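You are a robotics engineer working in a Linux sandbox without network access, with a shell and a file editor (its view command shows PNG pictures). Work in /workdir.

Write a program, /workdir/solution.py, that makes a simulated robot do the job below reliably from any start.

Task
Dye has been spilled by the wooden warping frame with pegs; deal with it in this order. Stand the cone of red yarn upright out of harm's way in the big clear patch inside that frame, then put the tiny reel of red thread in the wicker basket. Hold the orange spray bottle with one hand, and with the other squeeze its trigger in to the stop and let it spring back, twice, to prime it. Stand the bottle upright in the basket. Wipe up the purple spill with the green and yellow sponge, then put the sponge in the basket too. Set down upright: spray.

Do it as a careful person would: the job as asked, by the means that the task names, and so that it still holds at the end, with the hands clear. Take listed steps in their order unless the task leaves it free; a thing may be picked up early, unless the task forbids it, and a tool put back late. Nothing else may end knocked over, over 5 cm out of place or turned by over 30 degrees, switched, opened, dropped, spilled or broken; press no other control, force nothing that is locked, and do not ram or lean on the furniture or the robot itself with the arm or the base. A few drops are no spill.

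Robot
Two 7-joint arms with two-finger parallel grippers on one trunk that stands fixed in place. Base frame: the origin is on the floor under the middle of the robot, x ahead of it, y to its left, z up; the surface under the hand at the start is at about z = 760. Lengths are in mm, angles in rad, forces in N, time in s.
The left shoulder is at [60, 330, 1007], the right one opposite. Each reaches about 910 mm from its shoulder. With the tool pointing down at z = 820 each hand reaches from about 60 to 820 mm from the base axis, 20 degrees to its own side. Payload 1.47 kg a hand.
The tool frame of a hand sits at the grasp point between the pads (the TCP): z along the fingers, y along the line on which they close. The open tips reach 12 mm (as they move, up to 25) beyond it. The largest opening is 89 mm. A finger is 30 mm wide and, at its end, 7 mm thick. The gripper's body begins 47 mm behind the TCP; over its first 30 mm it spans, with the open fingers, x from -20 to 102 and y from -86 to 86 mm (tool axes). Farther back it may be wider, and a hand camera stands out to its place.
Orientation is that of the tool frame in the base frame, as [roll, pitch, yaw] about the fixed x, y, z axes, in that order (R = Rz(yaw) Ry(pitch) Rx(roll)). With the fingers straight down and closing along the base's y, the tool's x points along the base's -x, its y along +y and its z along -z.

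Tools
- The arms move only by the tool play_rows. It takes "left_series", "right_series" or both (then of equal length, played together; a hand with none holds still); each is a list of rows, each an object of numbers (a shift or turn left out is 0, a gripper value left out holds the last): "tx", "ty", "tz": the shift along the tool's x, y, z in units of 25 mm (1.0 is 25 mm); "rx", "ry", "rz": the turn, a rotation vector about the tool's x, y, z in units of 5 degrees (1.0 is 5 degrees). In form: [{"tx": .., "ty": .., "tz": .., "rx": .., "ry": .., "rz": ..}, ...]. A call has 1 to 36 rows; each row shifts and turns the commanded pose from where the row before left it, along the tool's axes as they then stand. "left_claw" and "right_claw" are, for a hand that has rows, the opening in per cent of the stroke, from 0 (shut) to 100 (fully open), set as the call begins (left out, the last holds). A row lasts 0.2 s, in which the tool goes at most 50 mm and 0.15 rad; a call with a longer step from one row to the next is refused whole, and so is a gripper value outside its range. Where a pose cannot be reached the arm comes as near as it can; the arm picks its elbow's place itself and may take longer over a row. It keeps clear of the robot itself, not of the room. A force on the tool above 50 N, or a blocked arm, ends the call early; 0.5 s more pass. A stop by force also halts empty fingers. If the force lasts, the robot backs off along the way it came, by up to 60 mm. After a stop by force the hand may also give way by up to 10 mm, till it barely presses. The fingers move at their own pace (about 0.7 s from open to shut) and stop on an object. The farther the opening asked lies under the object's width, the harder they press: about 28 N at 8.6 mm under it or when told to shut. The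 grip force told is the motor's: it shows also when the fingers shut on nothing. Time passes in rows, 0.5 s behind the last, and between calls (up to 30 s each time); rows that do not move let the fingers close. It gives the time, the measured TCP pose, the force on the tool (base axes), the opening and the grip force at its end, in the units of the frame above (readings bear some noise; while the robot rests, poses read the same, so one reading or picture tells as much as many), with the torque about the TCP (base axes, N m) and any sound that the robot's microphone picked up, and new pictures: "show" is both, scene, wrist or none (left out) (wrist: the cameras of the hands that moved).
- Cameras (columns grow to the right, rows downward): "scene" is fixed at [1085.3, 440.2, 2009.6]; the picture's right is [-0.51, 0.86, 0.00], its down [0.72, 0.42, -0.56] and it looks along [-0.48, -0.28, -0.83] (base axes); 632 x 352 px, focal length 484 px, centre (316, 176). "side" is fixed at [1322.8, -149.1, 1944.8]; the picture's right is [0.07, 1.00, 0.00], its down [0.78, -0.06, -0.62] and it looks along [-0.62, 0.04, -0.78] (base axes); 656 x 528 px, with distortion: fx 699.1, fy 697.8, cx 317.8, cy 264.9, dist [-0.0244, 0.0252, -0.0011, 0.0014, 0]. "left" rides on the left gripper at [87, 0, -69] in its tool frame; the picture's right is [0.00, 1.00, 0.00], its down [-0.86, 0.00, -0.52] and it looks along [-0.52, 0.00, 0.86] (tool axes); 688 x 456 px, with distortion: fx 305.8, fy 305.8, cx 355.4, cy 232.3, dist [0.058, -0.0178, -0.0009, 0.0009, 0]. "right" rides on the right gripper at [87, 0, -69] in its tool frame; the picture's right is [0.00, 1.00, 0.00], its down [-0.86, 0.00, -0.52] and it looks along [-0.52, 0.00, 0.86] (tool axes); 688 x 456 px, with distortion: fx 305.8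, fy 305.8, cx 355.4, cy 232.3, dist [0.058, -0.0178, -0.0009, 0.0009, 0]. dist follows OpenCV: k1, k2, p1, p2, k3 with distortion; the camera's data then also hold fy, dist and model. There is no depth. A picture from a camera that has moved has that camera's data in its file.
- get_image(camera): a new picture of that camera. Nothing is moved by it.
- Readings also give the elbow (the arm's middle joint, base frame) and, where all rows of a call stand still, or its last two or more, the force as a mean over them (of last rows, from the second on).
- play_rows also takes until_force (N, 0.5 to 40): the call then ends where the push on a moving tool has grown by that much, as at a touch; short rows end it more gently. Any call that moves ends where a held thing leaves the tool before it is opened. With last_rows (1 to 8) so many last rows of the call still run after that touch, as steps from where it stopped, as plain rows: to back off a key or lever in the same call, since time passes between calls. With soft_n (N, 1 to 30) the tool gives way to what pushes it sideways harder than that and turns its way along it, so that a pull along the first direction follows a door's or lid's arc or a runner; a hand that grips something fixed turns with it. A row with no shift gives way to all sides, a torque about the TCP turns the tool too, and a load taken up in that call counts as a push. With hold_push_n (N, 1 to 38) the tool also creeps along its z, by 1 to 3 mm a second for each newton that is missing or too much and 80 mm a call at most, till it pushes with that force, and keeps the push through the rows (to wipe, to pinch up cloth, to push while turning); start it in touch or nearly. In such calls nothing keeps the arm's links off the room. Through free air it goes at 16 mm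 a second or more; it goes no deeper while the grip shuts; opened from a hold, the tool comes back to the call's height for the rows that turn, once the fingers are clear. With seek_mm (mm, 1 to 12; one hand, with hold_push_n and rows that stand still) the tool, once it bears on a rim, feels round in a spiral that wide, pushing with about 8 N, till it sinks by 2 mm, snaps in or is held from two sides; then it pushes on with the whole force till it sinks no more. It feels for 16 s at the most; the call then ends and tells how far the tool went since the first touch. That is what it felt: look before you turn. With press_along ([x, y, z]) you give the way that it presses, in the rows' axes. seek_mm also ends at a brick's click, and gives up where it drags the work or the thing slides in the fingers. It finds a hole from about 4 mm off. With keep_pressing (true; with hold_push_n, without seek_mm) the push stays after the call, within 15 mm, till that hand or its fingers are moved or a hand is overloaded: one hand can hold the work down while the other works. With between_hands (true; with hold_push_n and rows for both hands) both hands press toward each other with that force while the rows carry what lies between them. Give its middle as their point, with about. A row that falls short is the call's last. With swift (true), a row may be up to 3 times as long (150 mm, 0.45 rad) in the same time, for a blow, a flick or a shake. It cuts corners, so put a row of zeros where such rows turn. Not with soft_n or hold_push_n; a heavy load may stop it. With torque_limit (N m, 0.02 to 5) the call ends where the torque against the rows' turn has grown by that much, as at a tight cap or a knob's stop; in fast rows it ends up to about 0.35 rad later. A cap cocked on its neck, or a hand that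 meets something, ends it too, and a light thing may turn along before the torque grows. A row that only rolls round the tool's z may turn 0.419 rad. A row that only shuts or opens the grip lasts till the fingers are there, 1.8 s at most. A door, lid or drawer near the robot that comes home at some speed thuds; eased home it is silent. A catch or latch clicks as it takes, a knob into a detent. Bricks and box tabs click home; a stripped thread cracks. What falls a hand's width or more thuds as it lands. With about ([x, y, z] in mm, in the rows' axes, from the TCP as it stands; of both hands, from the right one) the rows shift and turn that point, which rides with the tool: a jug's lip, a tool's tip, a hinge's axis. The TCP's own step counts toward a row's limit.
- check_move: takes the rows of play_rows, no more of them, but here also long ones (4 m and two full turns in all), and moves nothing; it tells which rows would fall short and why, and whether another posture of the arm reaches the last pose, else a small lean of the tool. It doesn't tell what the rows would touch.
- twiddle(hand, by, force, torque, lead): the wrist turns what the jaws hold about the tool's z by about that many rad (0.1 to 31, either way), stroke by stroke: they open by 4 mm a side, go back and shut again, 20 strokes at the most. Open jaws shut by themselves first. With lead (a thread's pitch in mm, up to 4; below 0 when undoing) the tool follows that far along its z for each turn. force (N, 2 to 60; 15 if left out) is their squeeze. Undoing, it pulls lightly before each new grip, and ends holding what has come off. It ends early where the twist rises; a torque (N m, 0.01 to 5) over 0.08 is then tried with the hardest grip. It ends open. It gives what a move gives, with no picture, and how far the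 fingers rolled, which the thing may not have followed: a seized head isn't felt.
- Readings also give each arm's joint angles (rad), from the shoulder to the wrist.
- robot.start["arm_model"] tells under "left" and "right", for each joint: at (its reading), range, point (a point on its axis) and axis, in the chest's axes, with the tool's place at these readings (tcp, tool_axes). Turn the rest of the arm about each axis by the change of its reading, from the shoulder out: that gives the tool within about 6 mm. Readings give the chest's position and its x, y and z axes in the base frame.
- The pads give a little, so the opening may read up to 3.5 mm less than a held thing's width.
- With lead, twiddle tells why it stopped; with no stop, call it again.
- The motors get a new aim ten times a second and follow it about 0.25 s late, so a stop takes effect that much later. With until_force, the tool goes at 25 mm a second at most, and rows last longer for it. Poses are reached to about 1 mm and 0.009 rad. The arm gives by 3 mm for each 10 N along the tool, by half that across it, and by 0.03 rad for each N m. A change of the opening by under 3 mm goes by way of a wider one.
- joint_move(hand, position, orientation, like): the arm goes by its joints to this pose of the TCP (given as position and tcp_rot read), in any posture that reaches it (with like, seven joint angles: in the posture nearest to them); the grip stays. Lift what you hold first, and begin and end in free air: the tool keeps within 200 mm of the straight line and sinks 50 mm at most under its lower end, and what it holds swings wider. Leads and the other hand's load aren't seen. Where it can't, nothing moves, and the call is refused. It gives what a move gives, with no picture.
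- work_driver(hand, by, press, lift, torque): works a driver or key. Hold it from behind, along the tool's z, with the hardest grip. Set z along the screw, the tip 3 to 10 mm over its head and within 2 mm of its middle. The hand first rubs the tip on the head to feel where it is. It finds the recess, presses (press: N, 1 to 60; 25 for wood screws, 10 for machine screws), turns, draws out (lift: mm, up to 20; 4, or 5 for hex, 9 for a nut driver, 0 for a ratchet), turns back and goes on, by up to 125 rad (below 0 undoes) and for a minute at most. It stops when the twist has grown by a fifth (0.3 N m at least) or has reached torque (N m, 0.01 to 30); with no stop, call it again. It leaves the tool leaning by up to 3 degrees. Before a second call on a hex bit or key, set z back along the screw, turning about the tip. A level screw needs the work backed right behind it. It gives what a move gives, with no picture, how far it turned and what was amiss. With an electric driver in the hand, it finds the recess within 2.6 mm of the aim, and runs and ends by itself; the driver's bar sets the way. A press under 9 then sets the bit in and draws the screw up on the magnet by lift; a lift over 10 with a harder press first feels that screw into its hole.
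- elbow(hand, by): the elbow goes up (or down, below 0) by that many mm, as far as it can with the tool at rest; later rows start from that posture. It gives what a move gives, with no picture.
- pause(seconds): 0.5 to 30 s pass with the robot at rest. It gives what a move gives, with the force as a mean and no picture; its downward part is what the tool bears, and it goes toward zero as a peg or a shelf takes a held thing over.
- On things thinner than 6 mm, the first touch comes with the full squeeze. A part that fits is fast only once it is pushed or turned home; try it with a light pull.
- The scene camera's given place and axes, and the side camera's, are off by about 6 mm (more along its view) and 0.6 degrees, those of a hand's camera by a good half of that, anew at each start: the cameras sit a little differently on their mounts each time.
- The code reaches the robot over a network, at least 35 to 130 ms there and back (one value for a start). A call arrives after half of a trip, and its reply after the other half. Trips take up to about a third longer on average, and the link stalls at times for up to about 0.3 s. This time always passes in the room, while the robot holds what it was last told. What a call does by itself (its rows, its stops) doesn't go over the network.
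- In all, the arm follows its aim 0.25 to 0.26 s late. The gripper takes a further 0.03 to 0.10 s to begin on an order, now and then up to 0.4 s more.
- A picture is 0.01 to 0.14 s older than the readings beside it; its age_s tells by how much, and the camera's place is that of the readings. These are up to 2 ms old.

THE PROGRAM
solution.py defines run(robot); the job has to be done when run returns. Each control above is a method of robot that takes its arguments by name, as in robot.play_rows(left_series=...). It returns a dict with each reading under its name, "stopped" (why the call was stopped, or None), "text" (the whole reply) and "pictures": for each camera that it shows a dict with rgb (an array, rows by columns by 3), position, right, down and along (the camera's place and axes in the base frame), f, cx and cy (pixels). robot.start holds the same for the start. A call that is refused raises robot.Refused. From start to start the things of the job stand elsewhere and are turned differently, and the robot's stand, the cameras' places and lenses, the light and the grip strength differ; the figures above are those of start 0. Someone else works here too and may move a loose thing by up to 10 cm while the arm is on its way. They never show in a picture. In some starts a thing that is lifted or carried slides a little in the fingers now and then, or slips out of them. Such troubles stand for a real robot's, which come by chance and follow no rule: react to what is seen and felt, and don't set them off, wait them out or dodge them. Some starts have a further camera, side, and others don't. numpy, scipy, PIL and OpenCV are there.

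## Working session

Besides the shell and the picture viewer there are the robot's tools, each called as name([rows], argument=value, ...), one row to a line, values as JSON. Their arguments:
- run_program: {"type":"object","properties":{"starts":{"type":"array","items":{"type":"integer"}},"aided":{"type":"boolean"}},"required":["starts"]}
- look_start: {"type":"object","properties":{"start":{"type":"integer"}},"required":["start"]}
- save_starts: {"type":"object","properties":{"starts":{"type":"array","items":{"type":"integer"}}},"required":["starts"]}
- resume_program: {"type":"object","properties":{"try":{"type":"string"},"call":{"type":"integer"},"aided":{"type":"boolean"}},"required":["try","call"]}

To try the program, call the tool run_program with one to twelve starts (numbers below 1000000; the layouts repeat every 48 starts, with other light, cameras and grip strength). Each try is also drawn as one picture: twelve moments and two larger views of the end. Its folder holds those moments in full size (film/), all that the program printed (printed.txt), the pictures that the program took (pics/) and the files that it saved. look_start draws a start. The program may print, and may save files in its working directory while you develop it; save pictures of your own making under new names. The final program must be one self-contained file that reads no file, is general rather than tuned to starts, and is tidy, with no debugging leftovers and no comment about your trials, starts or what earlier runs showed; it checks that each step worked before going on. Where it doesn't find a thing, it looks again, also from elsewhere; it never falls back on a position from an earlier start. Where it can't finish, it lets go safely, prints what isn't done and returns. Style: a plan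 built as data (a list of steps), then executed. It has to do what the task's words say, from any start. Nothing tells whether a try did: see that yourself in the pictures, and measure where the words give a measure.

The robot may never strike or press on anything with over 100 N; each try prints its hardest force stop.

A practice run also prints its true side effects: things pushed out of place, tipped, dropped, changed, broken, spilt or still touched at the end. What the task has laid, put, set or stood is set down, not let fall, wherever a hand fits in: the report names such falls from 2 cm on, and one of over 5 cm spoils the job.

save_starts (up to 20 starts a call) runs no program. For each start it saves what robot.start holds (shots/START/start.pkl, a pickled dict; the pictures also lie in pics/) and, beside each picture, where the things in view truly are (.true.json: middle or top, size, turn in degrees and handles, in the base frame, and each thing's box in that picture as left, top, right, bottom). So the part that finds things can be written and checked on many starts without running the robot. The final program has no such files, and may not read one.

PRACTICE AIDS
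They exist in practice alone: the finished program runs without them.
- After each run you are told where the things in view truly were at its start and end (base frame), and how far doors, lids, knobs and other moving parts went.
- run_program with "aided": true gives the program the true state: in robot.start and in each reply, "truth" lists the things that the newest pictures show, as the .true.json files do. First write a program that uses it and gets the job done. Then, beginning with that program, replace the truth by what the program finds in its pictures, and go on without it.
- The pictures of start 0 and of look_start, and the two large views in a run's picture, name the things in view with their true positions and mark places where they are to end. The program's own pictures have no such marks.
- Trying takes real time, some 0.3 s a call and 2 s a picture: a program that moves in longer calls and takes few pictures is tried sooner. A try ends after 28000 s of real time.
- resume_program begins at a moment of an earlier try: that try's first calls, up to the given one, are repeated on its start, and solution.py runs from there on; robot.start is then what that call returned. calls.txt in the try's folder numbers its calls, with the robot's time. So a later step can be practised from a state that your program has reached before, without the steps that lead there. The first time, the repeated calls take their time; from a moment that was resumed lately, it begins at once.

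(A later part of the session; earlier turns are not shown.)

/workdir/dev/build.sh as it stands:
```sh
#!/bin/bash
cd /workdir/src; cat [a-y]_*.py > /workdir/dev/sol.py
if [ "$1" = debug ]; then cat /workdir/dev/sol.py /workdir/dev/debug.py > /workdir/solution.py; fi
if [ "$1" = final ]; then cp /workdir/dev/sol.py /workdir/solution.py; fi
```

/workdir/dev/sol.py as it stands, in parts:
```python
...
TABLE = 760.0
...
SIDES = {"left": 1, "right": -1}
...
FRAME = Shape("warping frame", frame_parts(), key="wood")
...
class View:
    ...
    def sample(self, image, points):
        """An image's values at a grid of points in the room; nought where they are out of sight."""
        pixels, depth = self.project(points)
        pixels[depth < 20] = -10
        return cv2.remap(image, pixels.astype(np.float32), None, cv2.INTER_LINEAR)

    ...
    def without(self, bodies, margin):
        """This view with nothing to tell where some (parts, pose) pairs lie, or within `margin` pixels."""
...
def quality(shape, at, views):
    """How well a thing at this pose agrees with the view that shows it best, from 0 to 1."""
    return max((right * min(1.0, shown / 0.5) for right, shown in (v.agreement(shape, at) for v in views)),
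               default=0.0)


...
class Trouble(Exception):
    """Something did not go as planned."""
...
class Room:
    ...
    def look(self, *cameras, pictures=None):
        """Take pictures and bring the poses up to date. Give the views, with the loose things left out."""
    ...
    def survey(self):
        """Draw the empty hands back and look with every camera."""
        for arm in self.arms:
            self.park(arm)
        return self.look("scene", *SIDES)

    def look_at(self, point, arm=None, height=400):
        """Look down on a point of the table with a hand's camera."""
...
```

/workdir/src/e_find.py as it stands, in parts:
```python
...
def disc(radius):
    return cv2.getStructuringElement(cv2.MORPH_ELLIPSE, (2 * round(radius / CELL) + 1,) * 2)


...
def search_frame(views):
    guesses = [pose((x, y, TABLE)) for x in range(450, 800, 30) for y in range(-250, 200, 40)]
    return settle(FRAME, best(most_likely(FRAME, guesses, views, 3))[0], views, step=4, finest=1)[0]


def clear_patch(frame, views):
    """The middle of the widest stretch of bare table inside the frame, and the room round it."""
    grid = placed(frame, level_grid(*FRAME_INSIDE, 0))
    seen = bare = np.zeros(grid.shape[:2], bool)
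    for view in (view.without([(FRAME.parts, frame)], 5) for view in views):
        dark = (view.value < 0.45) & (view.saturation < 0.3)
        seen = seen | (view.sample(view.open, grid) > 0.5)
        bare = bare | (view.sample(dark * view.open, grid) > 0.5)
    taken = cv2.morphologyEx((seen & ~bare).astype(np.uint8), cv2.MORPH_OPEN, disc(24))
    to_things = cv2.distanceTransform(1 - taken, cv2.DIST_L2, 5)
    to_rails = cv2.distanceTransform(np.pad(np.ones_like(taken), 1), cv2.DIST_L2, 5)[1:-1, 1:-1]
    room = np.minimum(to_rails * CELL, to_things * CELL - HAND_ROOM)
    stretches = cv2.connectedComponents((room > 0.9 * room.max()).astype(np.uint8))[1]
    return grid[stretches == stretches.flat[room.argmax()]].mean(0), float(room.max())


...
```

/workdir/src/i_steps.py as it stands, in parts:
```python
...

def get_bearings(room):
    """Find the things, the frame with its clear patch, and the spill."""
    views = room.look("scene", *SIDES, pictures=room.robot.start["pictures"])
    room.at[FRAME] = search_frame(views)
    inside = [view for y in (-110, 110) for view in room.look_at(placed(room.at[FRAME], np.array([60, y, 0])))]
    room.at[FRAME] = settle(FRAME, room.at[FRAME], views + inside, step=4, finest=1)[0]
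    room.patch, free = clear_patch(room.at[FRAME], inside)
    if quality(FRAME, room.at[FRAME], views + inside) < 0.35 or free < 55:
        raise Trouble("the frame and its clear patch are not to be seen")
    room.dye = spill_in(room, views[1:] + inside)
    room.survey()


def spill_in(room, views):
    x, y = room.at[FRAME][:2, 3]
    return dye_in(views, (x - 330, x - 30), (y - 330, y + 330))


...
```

```bash
cd /workdir; head -60 runs/009_start0/printed.txt | cut -c1-330; ls runs/009_start0/pics
```

```text
== find the things, the frame and the spill
     look ('scene', 'left', 'right') 3.1s: cone[494, 48, 847] e[3, -2, 0]; bottle[297, -454, 782] sl95 e[-26, -8, -90]; basket[366, 254, 804] e[5, -2, 0] a1; sponge[333, 5, 776] e[4, -2, 0] a-0; reel[471, -274, 782] e[17, -9, 0] 
  #1 t=12 l 36r  at [351, 511, 1101] tilt 0 w 89.0 g 0 F [0.8, 0.6, 0.1] [move <travel <park <look_at]  
  #2 t=17 r 23r  at [660, -166, 1070] tilt 15 w 89.2 g 0 F [0.3, 0.0, 0.1] [move <travel <look_at <get_bearings]  
  #3 image right [view <look <_dlook <look_at <get_bearings]
     look ('right',) 0.3s: cone[484, 55, 847] e[-7, 5, 0]; reel[454, -264, 782] e[0, 1, 0] 
  #4 t=21 r 16r  at [352, -510, 1099] tilt 0 w 89.2 g 0 F [0.2, -0.1, -0.1] [move <travel <park <look_at]  
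  #5 t=25 l 17r  at [660, 73, 1071] tilt 15 w 89.0 g 0 F [0.8, 0.3, -0.4] [move <travel <look_at <get_bearings]  
  #6 image left [view <look <_dlook <look_at <get_bearings]
     look ('left',) 0.1s: cone[489, 51, 847] e[-2, 1, 0]; basket[366, 254, 804] e[5, -2, 0] a1; reel[454, -264, 782] e[0, 1, 0] 
  #7 t=29 l 17r  at [350, 510, 1100] tilt 0 w 89.0 g 0 F [0.6, -0.5, -0.2] [move <travel <park <survey]  
  #8 image scene [view <look <_dlook <survey <get_bearings]
  #9 image left [view <look <_dlook <survey <get_bearings]
  #10 image right [view <look <_dlook <survey <get_bearings]
     look ('scene', 'left', 'right') 2.9s: cone[492, 39, 847] e[1, -11, 0]; bottle[326, -447, 872] e[3, -1, 0] a0; basket[366, 254, 804] e[5, -2, 0] a1; sponge[333, 5, 776] e[4, -2, 0] a-0; reel[458, -264, 782] e[4, 1, 0] 
   done cpu 7s dye 5192 patch [869, 57, 760]
== stand the cone of red yarn in the frame's clear patch
  #12 t=34 l 2r {'left_claw': 100.0} at [351, 510, 1100] tilt 0 w 89.0 g 0 F [-0.5, 0.4, -0.1] [fingers <take <take_for <fetch]  
  #13 t=38 l 15r  at [487, 40, 1030] tilt 50 w 89.0 g 0 F [-0.5, 1.6, 1.2] [move <travel <take <take_for]  
  #14 image left [view <look <_dlook <take <take_for]
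     look ('left',) 0.2s: cone[491, 49, 847] e[0, -1, 0]; reel[455, -265, 782] e[1, 0, 0] 
  #15 t=40 l 1r  at [485, 48, 1030] tilt 50 w 89.0 g 0 F [-0.1, -0.2, 0.5] [move <take <take_for <fetch]  
  #16 t=44 l 16r {'until_force': 6.0} at [490, 50, 954] tilt 50 w 89.0 g 0 F [0.6, 0.1, -0.3] [move <feel <take <take_for]  
  #17 image left [view <look <_dlook <take <take_for]
     look ('left',) 0.1s: cone[491, 49, 847] e[0, -1, 0] 
  #18 t=46 l 10r {'until_force': 6.0} at [488, 48, 908] tilt 50 w 89.0 g 0 F [0.7, -0.4, 0.3] [move <feel <take <take_for]  
  #19 image left [view <look <_dlook <take <take_for]
     look ('left',) 0.1s: cone[491, 49, 847] e[0, -1, 0] 
  #20 t=48 l 2r {'left_claw': 0.0} at [488, 49, 909] tilt 50 w 64.4 g 27 F [0.4, 0.2, -0.2] [fingers <take <take_for <fetch]  
  #21 t=50 l 5r  at [488, 50, 932] tilt 50 w 64.4 g 28 F [0.1, 0.1, -0.8] [move <take <take_for <fetch]  
  #23 t=56 l 28r  at [854, 52, 1058] tilt 54 w 66.3 g 28 F [-1.4, -0.5, 2.2] [move <travel <set_down <put] STOP stopped in row 28 (left hand): the force on the tool passed its limit at 55 N (the readings are from after the stop); the commanded pose is now the measured one 
stand the cone of red yarn in the frame's clear patch: the left arm stopped in row 28 (left hand): the force on the tool passed its limit at 55 N (the readings are from after the stop); the commanded pose is now the measured one
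  #24 t=57 r 2r {'right_claw': 100.0} at [352, -509, 1100] tilt 0 w 89.2 g 0 F [0.3, -1.0, -0.1] [fingers <recover <carry_out <carry_out]  
  #25 t=58 r 1r  at [352, -509, 1100] tilt 0 w 89.2 g 0 F [-0.1, 0.3, -0.9] [move <back_off <recover <carry_out]  
  #26 image scene [view <look <_dlook <survey <recover]
  #27 image left [view <look <_dlook <survey <recover]
  #28 image right [view <look <_dlook <survey <recover]
     look ('scene', 'left', 'right') 0.6s: cone*[849, 56, 1019] sl5 e[-1, 1, 5] Tsl6; bottle[326, -446, 872] e[3, 0, 0] a-0; basket[366, 254, 804] e[5, -2, 0] a1; sponge[333, 5, 776] e[4, -2, 0] a-0; reel[459, -265, 782] e[5, 0, 0] HOLD CHANGED
  #30 t=61 l 8r  at [860, 55, 1051] tilt 57 w 67.5 g 27 F [-1.2, 0.4, -0.1] [move <travel <set_down <put] STOP stopped in row 5 (left hand): the force on the tool passed its limit at 56 N (the readings are from after the stop); the commanded pose is now the measured one 
stand the cone of red yarn in the frame's clear patch: the left arm stopped in row 5 (left hand): the force on the tool passed its limit at 56 N (the readings are from after the stop); the commanded pose is now the measured one
  #31 t=62 r 2r {'right_claw': 100.0} at [352, -509, 1100] tilt 0 w 89.2 g 0 F [0.9, -0.5, -0.3] [fingers <recover <carry_out <carry_out]  
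  #32 t=62 r 1r  at [352, -509, 1100] tilt 0 w 89.2 g 0 F [0.8, 0.2, 0.7] [move <back_off <recover <carry_out]  
  #33 image scene [view <look <_dlook <survey <recover]
  #34 image left [view <look <_dlook <survey <recover]
  #35 image right [view <look <_dlook <survey <recover]
     look ('scene', 'left', 'right') 0.6s: cone*[853, 60, 1024] sl11 e[-1, 1, 2] Tsl10; bottle[326, -446, 872] e[3, 0, 0] a1; basket[366, 254, 804] e[5, -2, 0] a1; sponge[333, 5, 776] e[4, -2, 0] a-0; reel[460, -265, 782] e[6, 0, 0] HOLD CHANGED
  #37 t=66 l 13r  at [872, 53, 1044] tilt 74 w 69.4 g 28 F [0.7, -0.7, -1.7] [move <travel <set_down <put] STOP stopped in row 12 (left hand): the force on the tool passed its limit at 56 N (the readings are from after the stop); the commanded pose is now the measured one 
stand the cone of red yarn in the frame's clear patch: the left arm stopped in row 12 (left hand): the force on the tool passed its limit at 56 N (the readings are from after the stop); the commanded pose is now the measured one
  #38 t=67 r 2r {'right_claw': 100.0} at [352, -509, 1100] tilt 0 w 89.2 g 0 F [-0.7, 0.2, 0.2] [fingers <recover <carry_out <carry_out]  
  #39 t=68 r 1r  at [352, -509, 1100] tilt 0 w 89.2 g 0 F [0.0, -0.4, 0.1] [move <back_off <recover <carry_out]  
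  #40 image scene [view <look <_dlook <survey <recover]
  #41 image left [view <look <_dlook <survey <recover]
  #42 image right [view <look <_dlook <survey <recover]
     look ('scene', 'left', 'right') 0.5s: cone*[863, 56, 1035] e[-6, 3, 4] Tsl6; bottle[326, -446, 872] e[3, 0, 0] a1; basket[366, 254, 804] e[5, -2, 0] a1; sponge[333, 5, 776] e[4, -2, 0] a-0; reel[460, -265, 782] e[6, 0, 0] HOLD CHANGED
  #44 t=71 l 8r  at [875, 50, 1030] tilt 78 w 70.5 g 28 F [-0.3, -0.2, 1.9] [move <travel <set_down <put] STOP stopped in row 7 (left hand): the force on the tool passed its limit at 56 N (the readings are from after the stop); the commanded pose is now the measured one 
stand the cone of red yarn in the frame's clear patch: the left arm stopped in row 7 (left hand): the force on the tool passed its limit at 56 N (the readings are from after the stop); the commanded pose is now the measured one
  #45 t=72 r 2r {'right_claw': 100.0} at [352, -509, 1100] tilt 0 w 89.2 g 0 F [0.4, -0.5, 0.1] [fingers <recover <carry_out <carry_out]  
  #46 t=72 r 1r  at [352, -509, 1100] tilt 0 w 89.2 g 0 F [-0.3, -0.2, 0.4] [move <back_off <recover <carry_out]  
  #47 image scene [view <look <_dlook <survey <recover]
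  #48 image left [view <look <_dlook <survey <recover]
000_left.json
000_left.png
000_right.json
000_right.png
000_scene.json
000_scene.png
000_side.json
000_side.png
005_right.json
005_right.png
009_left.json
009_left.png
011_scene.json
011_scene.png
012_left.json
012_left.png
013_right.json
013_right.png
018_left.json
018_left.png
022_left.json
022_left.png
024_left.json
024_left.png
033_scene.json
033_scene.png
034_left.json
034_left.png
035_right.json
035_right.png
040_scene.json
040_scene.png
041_left.json
041_left.png
042_right.json
042_right.png
048_scene.json
048_scene.png
049_left.json
049_left.png
050_right.json
050_right.png
055_scene.json
055_scene.png
056_left.json
056_left.png
057_right.json
057_right.png
```

View /workdir/runs/009_start0/film.png

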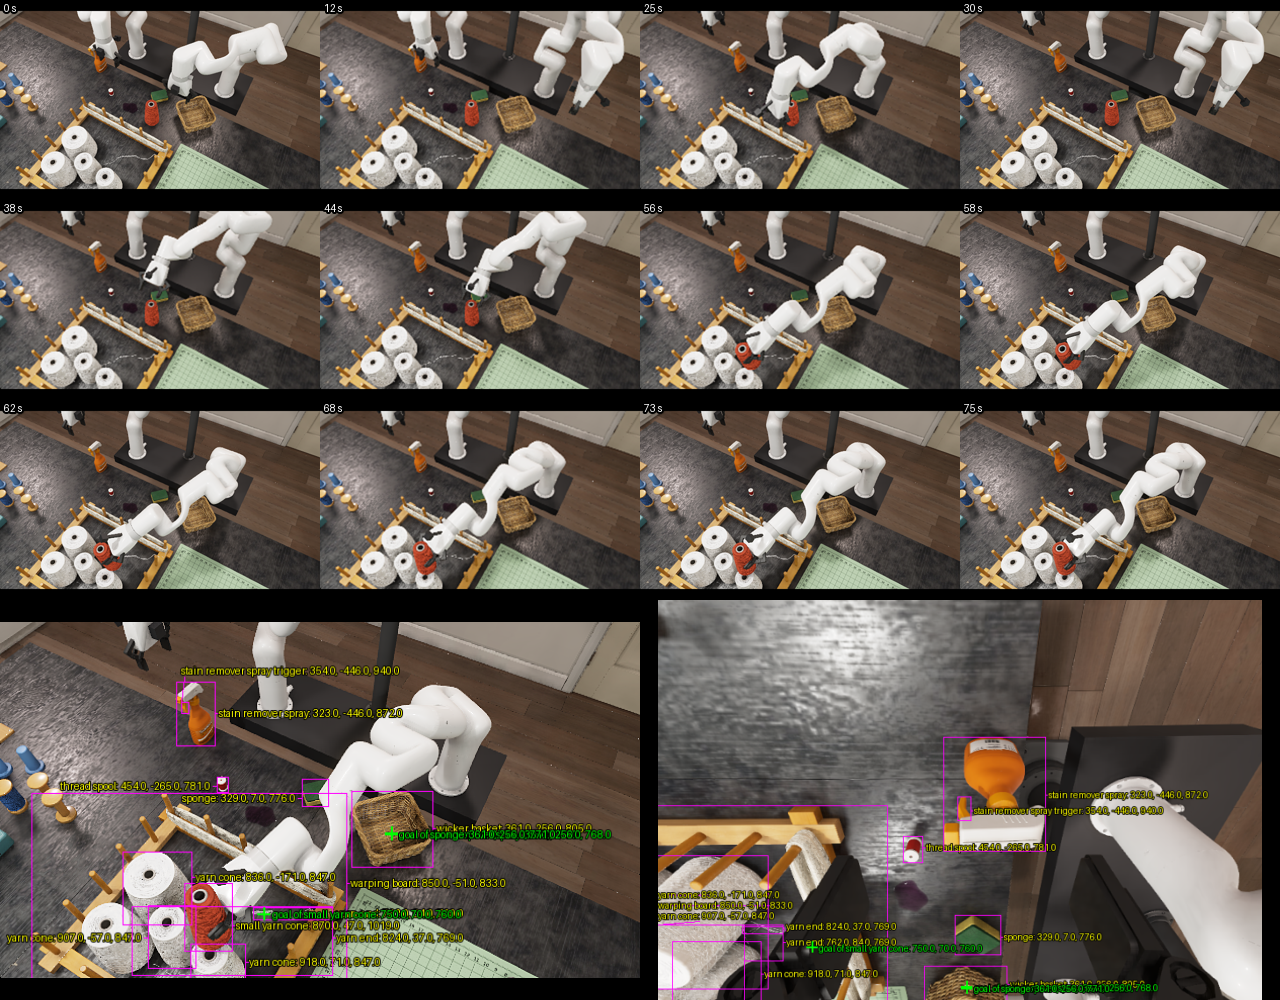

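```bash
cd /workdir; cat dev/sheet.py; cd dev; python3 sheet.py s1.png 2 ../runs/009_start0/pics/005_right.png ../runs/009_start0/pics/009_left.png ../runs/009_start0/pics/000_scene.png ../runs/009_start0/pics/012_left.png; cat ../runs/009_start0/pics/009_left.json; cat t3.py
```

```text
import cv2,sys,glob,numpy as np,os
out=sys.argv[1]; cols=int(sys.argv[2]); fs=sys.argv[3:]
ims=[]
for f in fs:
    im=cv2.imread(f); c=np.zeros((456,688,3),np.uint8)
    k=min(688/im.shape[1],456/im.shape[0]); im=cv2.resize(im,None,fx=k,fy=k,interpolation=cv2.INTER_AREA)[:456,:688]
    c[:im.shape[0],:im.shape[1]]=im
    cv2.putText(c,os.path.basename(f),(5,20),0,0.6,(0,255,255),2); ims.append(c)
while len(ims)%cols: ims.append(np.zeros_like(ims[0]))
cv2.imwrite(out,np.vstack([np.hstack(ims[i:i+cols]) for i in range(0,len(ims),cols)]))
{"position": [721.0, 46.5, 1160.8], "right": [-0.3914, -0.9202, 0.0012], "down": [-0.8842, 0.3765, 0.2767], "along": [-0.255, 0.1072, -0.961], "f": 305.8, "cx": 355.4, "cy": 232.3, "fy": 305.8, "dist": [0.058, -0.0178, -0.0009, 0.0009, 0], "model": "radial", "age_s": 0.115}from t1 import *
tiles=[]
for s in range(int(sys.argv[1]),int(sys.argv[2])):
    st,tr=load(s); T=true_poses(tr); V=views_of(st); t0=time.time()
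    vs=[v.without([(o.parts,a) for o,a in T.items() if o is not FRAME],3) for v in V]
    F=search_frame(vs); t1=time.time()-t0
    c,r=clear_patch(F,vs[1:])
    tp=np.array(tr['space inside the warping board']['top'])
    d=dye_in(vs[1:],(F[0,3]-330,F[0,3]-30),(F[1,3]-300,F[1,3]+300))
    print(s,(F[:3,3]-T[FRAME][:3,3]).round(),round(np.degrees(np.arctan2(F[1,0],F[0,0])),1),f'q{quality(FRAME,F,vs):.2f} {t1:.1f}s','patch',(c-tp).round(),round(r),'dye',len(d)*4,(d.min(0)-T[FRAME][:3,3])[:2].round() if len(d) else '',(d.max(0)-T[FRAME][:3,3])[:2].round() if len(d) else '',flush=True)
```

View /workdir/dev/s1.png

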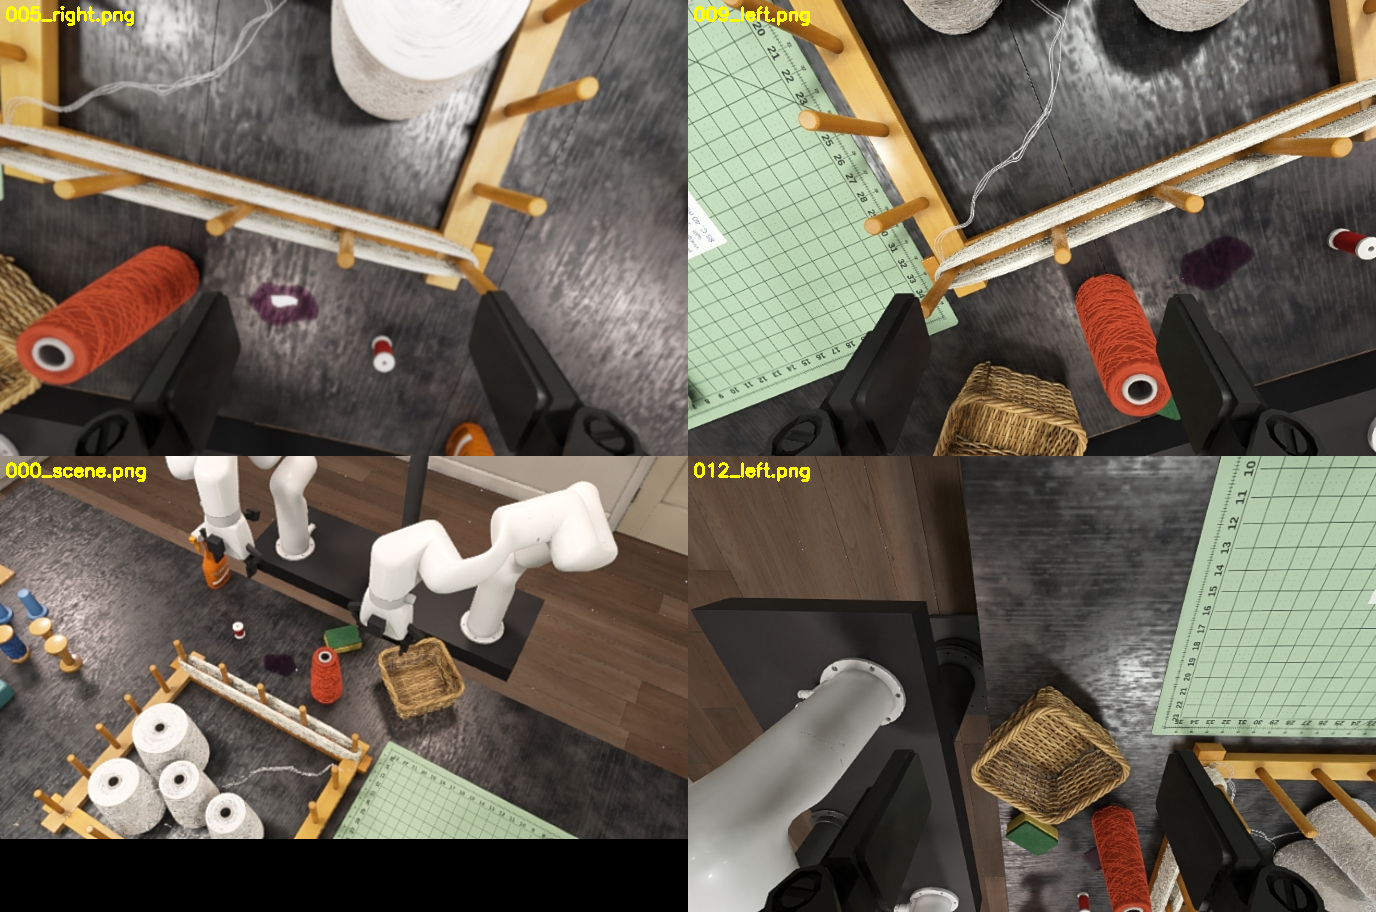

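```bash
cd /workdir; python3 - <<'E'
p='src/e_find.py'; s=open(p).read()
old=s[s.index("    seen = bare = np.zeros"):s.index("    to_things =")]
new='''    covered = seen = bare = np.zeros(grid.shape[:2], bool)
    for view in views:
        between = view.without([(FRAME.parts, frame)], 5).open
        covered = covered | (view.sample(view.open, grid) > 0.5)
        seen = seen | (view.sample(between, grid) > 0.5)
        bare = bare | (view.sample(between * (view.value < 0.45) * (view.saturation < 0.3), grid) > 0.5)
    taken = cv2.morphologyEx((seen & ~bare | ~covered).astype(np.uint8), cv2.MORPH_OPEN, disc(24))
'''
s=s.replace(old,new)
open(p,'w').write(s)
p='src/i_steps.py'; s=open(p).read()
old=s[s.index("def get_bearings"):s.index("def spill_in")]
new='''def get_bearings(room):
    """Find the things, the frame with its clear patch, and the spill."""
    views = room.look("scene", *SIDES, pictures=room.robot.start["pictures"]) + room.survey()
    for lookout in ((600, 100), (600, -200), (750, 0)):
        room.at[FRAME] = search_frame(views)
        close = [view for view in views if view.near]
        room.patch, free = clear_patch(room.at[FRAME], close)
        room.dye = spill_in(room, close)
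        if quality(FRAME, room.at[FRAME], views) > 0.35 and free > 55:
            return
        views += room.look_at(np.array([*lookout, TABLE]))
    raise Trouble("the frame and its clear patch are not to be seen")


'''
s=s.replace(old,new)
open(p,'w').write(s)
E
dev/build.sh debug; cd dev; sed -i 's/print(s,(F/print(s,(F/' t3.py; python3 t3.py 0 12
```

```text
0 [4. 2. 0.] 0.0 q0.64 0.6s patch [ -0. -28.   0.] 100 dye 4692 [-180. -108.] [-112.  -14.]
1 [-1.  2.  0.] 0.0 q0.62 0.5s patch [ -5. -52.   0.] 101 dye 5012 [-187. -108.] [-117.   -6.]
2 [0. 6. 0.] 0.0 q0.57 0.6s patch [  2. -19.   0.] 106 dye 4976 [-186. -110.] [-116.  -12.]
3 [ 7. -0.  0.] -1.4 q0.66 0.6s patch [ 12. -31.   0.] 107 dye 5296 [-183. -110.] [-111.   -8.]
4 [2. 0. 0.] 0.0 q0.57 0.5s patch [  1. -30.   0.] 103 dye 4600 [-182. -104.] [-114.  -12.]
5 [ 2. 11.  0.] -0.3 q0.65 0.6s patch [  0. -15.   0.] 103 dye 5268 [-186. -107.] [-116.   -3.]
6 [ 1. -1.  0.] -0.6 q0.64 0.6s patch [ -2. -35.   0.] 102 dye 4688 [-181. -111.] [-113.  -17.]
7 [-4.  6.  0.] 0.0 q0.59 0.6s patch [ -24. -152.    0.] 78 dye 4716 [-184. -106.] [-118.  -10.]
8 [5. 1. 0.] -0.3 q0.55 0.6s patch [  1. -43.   0.] 102 dye 4876 [-185. -111.] [-115.  -11.]
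9 [2. 2. 0.] 0.3 q0.56 0.6s patch [  0. -22.   0.] 104 dye 5160 [-188. -108.] [-114.  -10.]
10 [-4.  1.  0.] 0.3 q0.58 0.6s patch [ -8. -25.   0.] 102 dye 5156 [-190. -105.] [-116.   -7.]
11 [ 1. -2.  0.] 0.0 q0.59 0.6s patch [ -0. -28.   0.] 104 dye 5180 [-187. -106.] [-115.   -8.]
```

run_program(starts=[0], aided=true)

```text
start 0: the program ran to its end; ended at 684 s after 403 calls; force stops 0; side effects: sponge was laid on the spill, not wiped over it; picture: runs/010_start0/film.png
truly, at the start (base frame, mm): small yarn cone middle [491.0, 50.0, 847.0], turned -134.0 degrees; space inside the warping board top [750.0, 70.0, 760.0], turned -90.0 degrees; thread spool middle [454.0, -265.0, 781.0], turned 68.0 degrees; wicker basket middle [361.0, 256.0, 805.0], turned -43.0 degrees; stain remover spray middle [323.0, -446.0, 872.0], turned 180.0 degrees; stain remover spray trigger middle [354.0, -446.0, 940.0], turned to -0.0 degrees (shut 0.0, open 20.0); basket top [361.0, 256.0, 768.0], turned -43.0 degrees; sponge middle [329.0, 7.0, 776.0]; taut yarn hank middle [626.0, -50.0, 813.0], turned -90.0 degrees; yarn snippet middle [738.0, 55.0, 761.0]; yarn end middle [762.0, 82.0, 769.0]; yarn end middle [756.0, 57.0, 770.0]
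truly, at the end (base frame, mm): small yarn cone middle [760.0, 44.0, 847.0], turned -118.0 degrees; space inside the warping board top [750.0, 70.0, 760.0], turned -90.0 degrees; thread spool middle [454.0, -265.0, 781.0], turned 68.0 degrees; wicker basket middle [361.0, 256.0, 805.0], turned -43.0 degrees; stain remover spray middle [323.0, -446.0, 872.0], turned 180.0 degrees; stain remover spray trigger middle [354.0, -446.0, 940.0], turned to -0.0 degrees (shut 0.0, open 20.0); basket top [361.0, 256.0, 768.0], turned -43.0 degrees; sponge middle [329.0, 7.0, 776.0]
truly, parts that move: stain remover spray trigger turns from 0 (shut) to 20 (open) degrees: -0 at the start, -0 to -0 on the way, -0 at the end
k ('left',) 0.1s: bottle[326, -444, 872] e[3, 2, 0] a0 
  #384 t=650 l 1r  at [451, -251, 1034] tilt 30 w 59.8 g 0 F [-0.2, 0.1, 0.5] [move <back_off <take <take_for]  
  #385 t=655 l 22r  at [349, 510, 1099] tilt 0 w 59.8 g 0 F [0.9, 0.1, 0.5] [move <travel <park <survey]  
  #386 image scene [view <look <_dlook <survey <find]
  #387 image left [view <look <_dlook <survey <find]
  #388 image right [view <look <_dlook <survey <find]
     look ('scene', 'left', 'right') 0.5s: cone[770, 37, 847] e[10, -7, 0]; bottle[326, -446, 872] e[3, 0, 0] a1; basket[366, 254, 804] e[5, -2, 0] a1; sponge[333, 6, 776] e[4, -1, 0] a-2; reel[459, -264, 782] e[5, 1, 0] 
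  #390 t=658 l 2r {'left_claw': 67.4} at [349, 510, 1099] tilt 0 w 59.8 g 0 F [-0.2, 0.1, -1.0] [fingers <take <take_for <fetch]  
  #391 t=663 l 22r  at [452, -255, 1026] tilt 30 w 59.8 g 0 F [0.0, 0.2, -0.3] [move <travel <take <take_for]  
  #392 image left [view <look <_dlook <take <take_for]
     look ('left',) 0.1s: bottle[326, -444, 872] e[3, 2, 0] a-1 
  #393 t=664 l 1r  at [453, -254, 1031] tilt 30 w 59.8 g 0 F [0.2, 0.2, -0.5] [move <back_off <take <take_for]  
  #394 t=669 l 22r  at [350, 513, 1103] tilt 0 w 59.8 g 0 F [0.5, -0.5, 1.1] [move <travel <park <survey]  
  #395 image scene [view <look <_dlook <survey <find]
  #396 image left [view <look <_dlook <survey <find]
  #397 image right [view <look <_dlook <survey <find]
     look ('scene', 'left', 'right') 0.7s: cone[770, 37, 847] e[10, -7, 0]; bottle[326, -446, 872] e[3, 0, 0] a1; basket[366, 254, 804] e[5, -2, 0] a1; sponge[333, 5, 776] e[4, -2, 0] a2; reel[459, -265, 782] e[5, 0, 0] 
  #399 t=672 l 2r {'left_claw': 67.4} at [350, 513, 1103] tilt 0 w 59.8 g 0 F [-0.7, 0.6, 0.3] [fingers <take <take_for <fetch]  
  #400 t=678 l 22r  at [456, -255, 1032] tilt 30 w 59.8 g 0 F [0.6, 0.2, -0.6] [move <travel <take <take_for]  
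  #401 image left [view <look <_dlook <take <take_for]
     look ('left',) 0.1s: bottle[326, -444, 872] e[3, 2, 0] a0 
  #402 t=679 l 1r  at [456, -255, 1032] tilt 30 w 59.8 g 0 F [0.1, 1.2, -0.3] [move <back_off <take <take_for]  
put the reel of red thread in the basket: the reel of red thread could not be taken
   FAILED cpu 98s dye 4768 patch [759, 44, 760]
Not done: put the reel of red thread in the basket; prime the spray bottle; stand the spray bottle in the basket; wipe up the spill; put the sponge in the basket
  #403 t=684 l 22r  at [350, 512, 1099] tilt 0 w 59.8 g 0 F [-0.1, -0.1, -0.6] [move <travel <park <run]
```

```bash
cd /workdir; head -62 runs/010_start0/printed.txt | cut -c1-300 | tail -48; ls runs/010_start0/pics | grep png | head -30
```

```text
  #10 t=31 l 1r  at [490, 51, 1032] tilt 40 w 89.0 g 0 F [0.5, -0.5, -0.2] [move <take <take_for <fetch]  
  #11 t=34 l 16r {'until_force': 6.0} at [491, 52, 953] tilt 40 w 89.0 g 0 F [0.0, 0.2, 0.1] [move <feel <take <take_for]  
  #12 image left [view <look <_dlook <take <take_for]
     look ('left',) 0.1s: cone[491, 49, 847] e[0, -1, 0]; reel[455, -264, 782] e[1, 1, 0] 
  #13 t=37 l 10r {'until_force': 6.0} at [490, 52, 909] tilt 40 w 89.0 g 0 F [0.8, 0.1, -0.3] [move <feel <take <take_for]  
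  #14 image left [view <look <_dlook <take <take_for]
     look ('left',) 0.1s: cone[491, 49, 847] e[0, -1, 0] 
  #15 t=40 l 2r {'left_claw': 0.0} at [490, 52, 909] tilt 40 w 65.0 g 28 F [0.4, 0.2, 4.1] [fingers <take <take_for <fetch]  
  #16 t=41 l 5r  at [491, 53, 933] tilt 40 w 65.0 g 28 F [0.2, -0.5, -0.3] [move <take <take_for <fetch]  
  #18 t=47 l 23r  at [754, 41, 937] tilt 40 w 65.0 g 27 F [-0.1, -0.1, -1.3] [move <travel <set_down <put]  
  #19 image left [view <look <_dlook <set_down <put]
     look ('left',) 0.1s: cone*[757, 41, 875] e[1, 0, 0] 
  #21 t=48 l 3r  at [757, 44, 939] tilt 40 w 65.0 g 27 F [-1.0, 0.0, -1.5] [move <travel <set_down <put]  
  #22 t=49 l 4r {'until_force': 4.0} at [758, 46, 924] tilt 40 w 65.0 g 28 F [0.5, 0.2, -1.9] [move <set_down <put <carry_out]  
  #23 t=52 l 15r {'until_force': 3.0} at [759, 45, 909] tilt 40 w 65.0 g 28 F [-0.3, -0.2, 0.1] [move <set_down <put <carry_out] STOP stopped in row 12 (left hand): the force on the tool changed by as much as was asked; the commanded pose now lies on the row's line, as far along as the tool got 
  #24 t=54 l 2r {'left_claw': 100.0} at [758, 44, 909] tilt 40 w 88.8 g 0 F [0.1, 0.0, -0.6] [fingers <let_go <set_down <put]  
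  #25 t=56 l 9r  at [758, 45, 1030] tilt 40 w 88.8 g 0 F [0.8, 0.4, -0.3] [move <back_off <set_down <put]  
  #26 image left [view <look <_dlook <set_down <put]
     look ('left',) 0.1s: cone[762, 44, 847] e[2, 0, 0] 
   done cpu 1s dye 4768 patch [759, 44, 760]
== put the reel of red thread in the basket
  #27 t=60 l 18r  at [348, 509, 1096] tilt 1 w 88.8 g 0 F [-0.7, 0.0, -0.4] [move <travel <park <survey]  
  #28 image scene [view <look <_dlook <survey <find]
  #29 image left [view <look <_dlook <survey <find]
  #30 image right [view <look <_dlook <survey <find]
     look ('scene', 'left', 'right') 0.6s: cone[770, 37, 847] e[10, -7, 0]; bottle[326, -446, 872] e[3, 0, 0] a0; basket[366, 254, 804] e[5, -2, 0] a1; sponge[334, 6, 776] e[5, -1, 0] a-0; reel[459, -265, 782] e[5, 0, 0] 
  #32 t=64 l 2r {'left_claw': 67.4} at [348, 509, 1097] tilt 0 w 59.8 g 0 F [1.1, 0.2, 0.1] [fingers <take <take_for <fetch]  
  #33 t=69 l 22r  at [450, -255, 1034] tilt 30 w 59.8 g 0 F [-0.9, 0.4, 0.2] [move <travel <take <take_for]  
  #34 image left [view <look <_dlook <take <take_for]
     look ('left',) 0.1s: bottle[326, -444, 872] e[3, 2, 0] a0 
  #35 t=70 l 1r  at [450, -255, 1034] tilt 30 w 59.8 g 0 F [-0.1, -0.8, 0.1] [move <back_off <take <take_for]  
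  #36 t=75 l 22r  at [352, 514, 1096] tilt 0 w 59.8 g 0 F [-0.4, 0.3, -0.8] [move <travel <park <survey]  
  #37 image scene [view <look <_dlook <survey <find]
  #38 image left [view <look <_dlook <survey <find]
  #39 image right [view <look <_dlook <survey <find]
     look ('scene', 'left', 'right') 0.9s: cone[770, 37, 847] e[10, -7, 0]; bottle[326, -446, 872] e[3, 0, 0] a1; basket[366, 254, 804] e[5, -2, 0] a1; sponge[333, 7, 776] e[4, 0, 0] a-1; reel[459, -265, 782] e[5, 0, 0] 
  #41 t=79 l 2r {'left_claw': 67.4} at [352, 514, 1096] tilt 0 w 59.8 g 0 F [-0.5, 0.6, -0.2] [fingers <take <take_for <fetch]  
  #42 t=84 l 22r  at [452, -258, 1031] tilt 30 w 59.8 g 0 F [0.3, 0.5, 0.2] [move <travel <take <take_for]  
  #43 image left [view <look <_dlook <take <take_for]
     look ('left',) 0.1s: bottle[326, -444, 872] e[3, 2, 0] a0 
  #44 t=85 l 1r  at [453, -257, 1031] tilt 30 w 59.8 g 0 F [-0.4, 0.0, 0.0] [move <back_off <take <take_for]  
  #45 t=90 l 22r  at [351, 511, 1097] tilt 0 w 59.8 g 0 F [0.0, 0.4, 0.2] [move <travel <park <survey]  
  #46 image scene [view <look <_dlook <survey <find]
  #47 image left [view <look <_dlook <survey <find]
  #48 image right [view <look <_dlook <survey <find]
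     look ('scene', 'left', 'right') 0.4s: cone[770, 37, 847] e[10, -7, 0]; bottle[326, -446, 872] e[3, 0, 0] a0; basket[366, 254, 804] e[5, -2, 0] a1; sponge[333, 7, 776] e[4, 0, 0] a-1; reel[459, -265, 782] e[5, 0, 0] 
  #50 t=94 l 2r {'left_claw': 67.4} at [351, 511, 1097] tilt 0 w 59.8 g 0 F [-0.5, 0.0, 0.0] [fingers <take <take_for <fetch]  
  #51 t=99 l 22r  at [449, -255, 1032] tilt 30 w 59.8 g 0 F [-0.2, -0.4, 0.3] [move <travel <take <take_for]  
000_left.png
000_right.png
000_scene.png
000_side.png
005_scene.png
006_left.png
007_right.png
013_left.png
016_left.png
019_left.png
025_left.png
033_left.png
036_scene.png
037_left.png
038_right.png
043_left.png
047_scene.png
048_left.png
049_right.png
054_left.png
058_scene.png
059_left.png
060_right.png
065_left.png
069_scene.png
070_left.png
071_right.png
076_left.png
080_scene.png
081_left.png
```

```bash
cd /workdir/dev; python3 sheet.py s1.png 2 ../runs/010_start0/pics/{043_left,013_left,025_left,033_left}.png; ls -la --time-style=full-iso ../runs/010_start0/ ../solution.py; head -20 ../runs/010_start0/calls.txt | cut -c1-200
```

```text
-rw-r--r-- 1 agent agent 66054 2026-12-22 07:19:16.279868754 +0000 ../solution.py

../runs/010_start0/:
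total 1820
drwxr-xr-x  4 agent agent    4096 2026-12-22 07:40:52.207015106 +0000 .
drwxr-xr-x 10 agent agent    4096 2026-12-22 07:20:21.871070359 +0000 ..
-rw-r--r--  1 agent agent    8748 1970-01-01 00:00:00.000000000 +0000 calls.txt
drwxr-xr-x  2 agent agent    4096 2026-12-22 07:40:52.179015108 +0000 film
-rw-r--r--  1 agent agent 1704025 1970-01-01 00:00:00.000000000 +0000 film.png
drwxr-xr-x  2 agent agent   16384 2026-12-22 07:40:20.068839350 +0000 pics
-rw-r--r--  1 agent agent   44858 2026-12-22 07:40:26.015016283 +0000 printed.txt
-rw-r--r--  1 agent agent   66054 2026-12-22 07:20:21.875548203 +0000 solution.py
1 11.0 s play_rows
2 18.8 s play_rows
3 18.9 s get_image
4 19.0 s get_image
5 19.2 s get_image
6 24.4 s check_move
7 25.4 s play_rows
8 29.6 s play_rows
9 29.7 s get_image
10 30.6 s play_rows
11 34.4 s play_rows
12 34.5 s get_image
13 37.3 s play_rows
14 37.4 s get_image
15 39.6 s play_rows
16 41.2 s play_rows
17 41.3 s check_move
18 46.6 s play_rows
19 46.6 s get_image
20 46.8 s check_move
```

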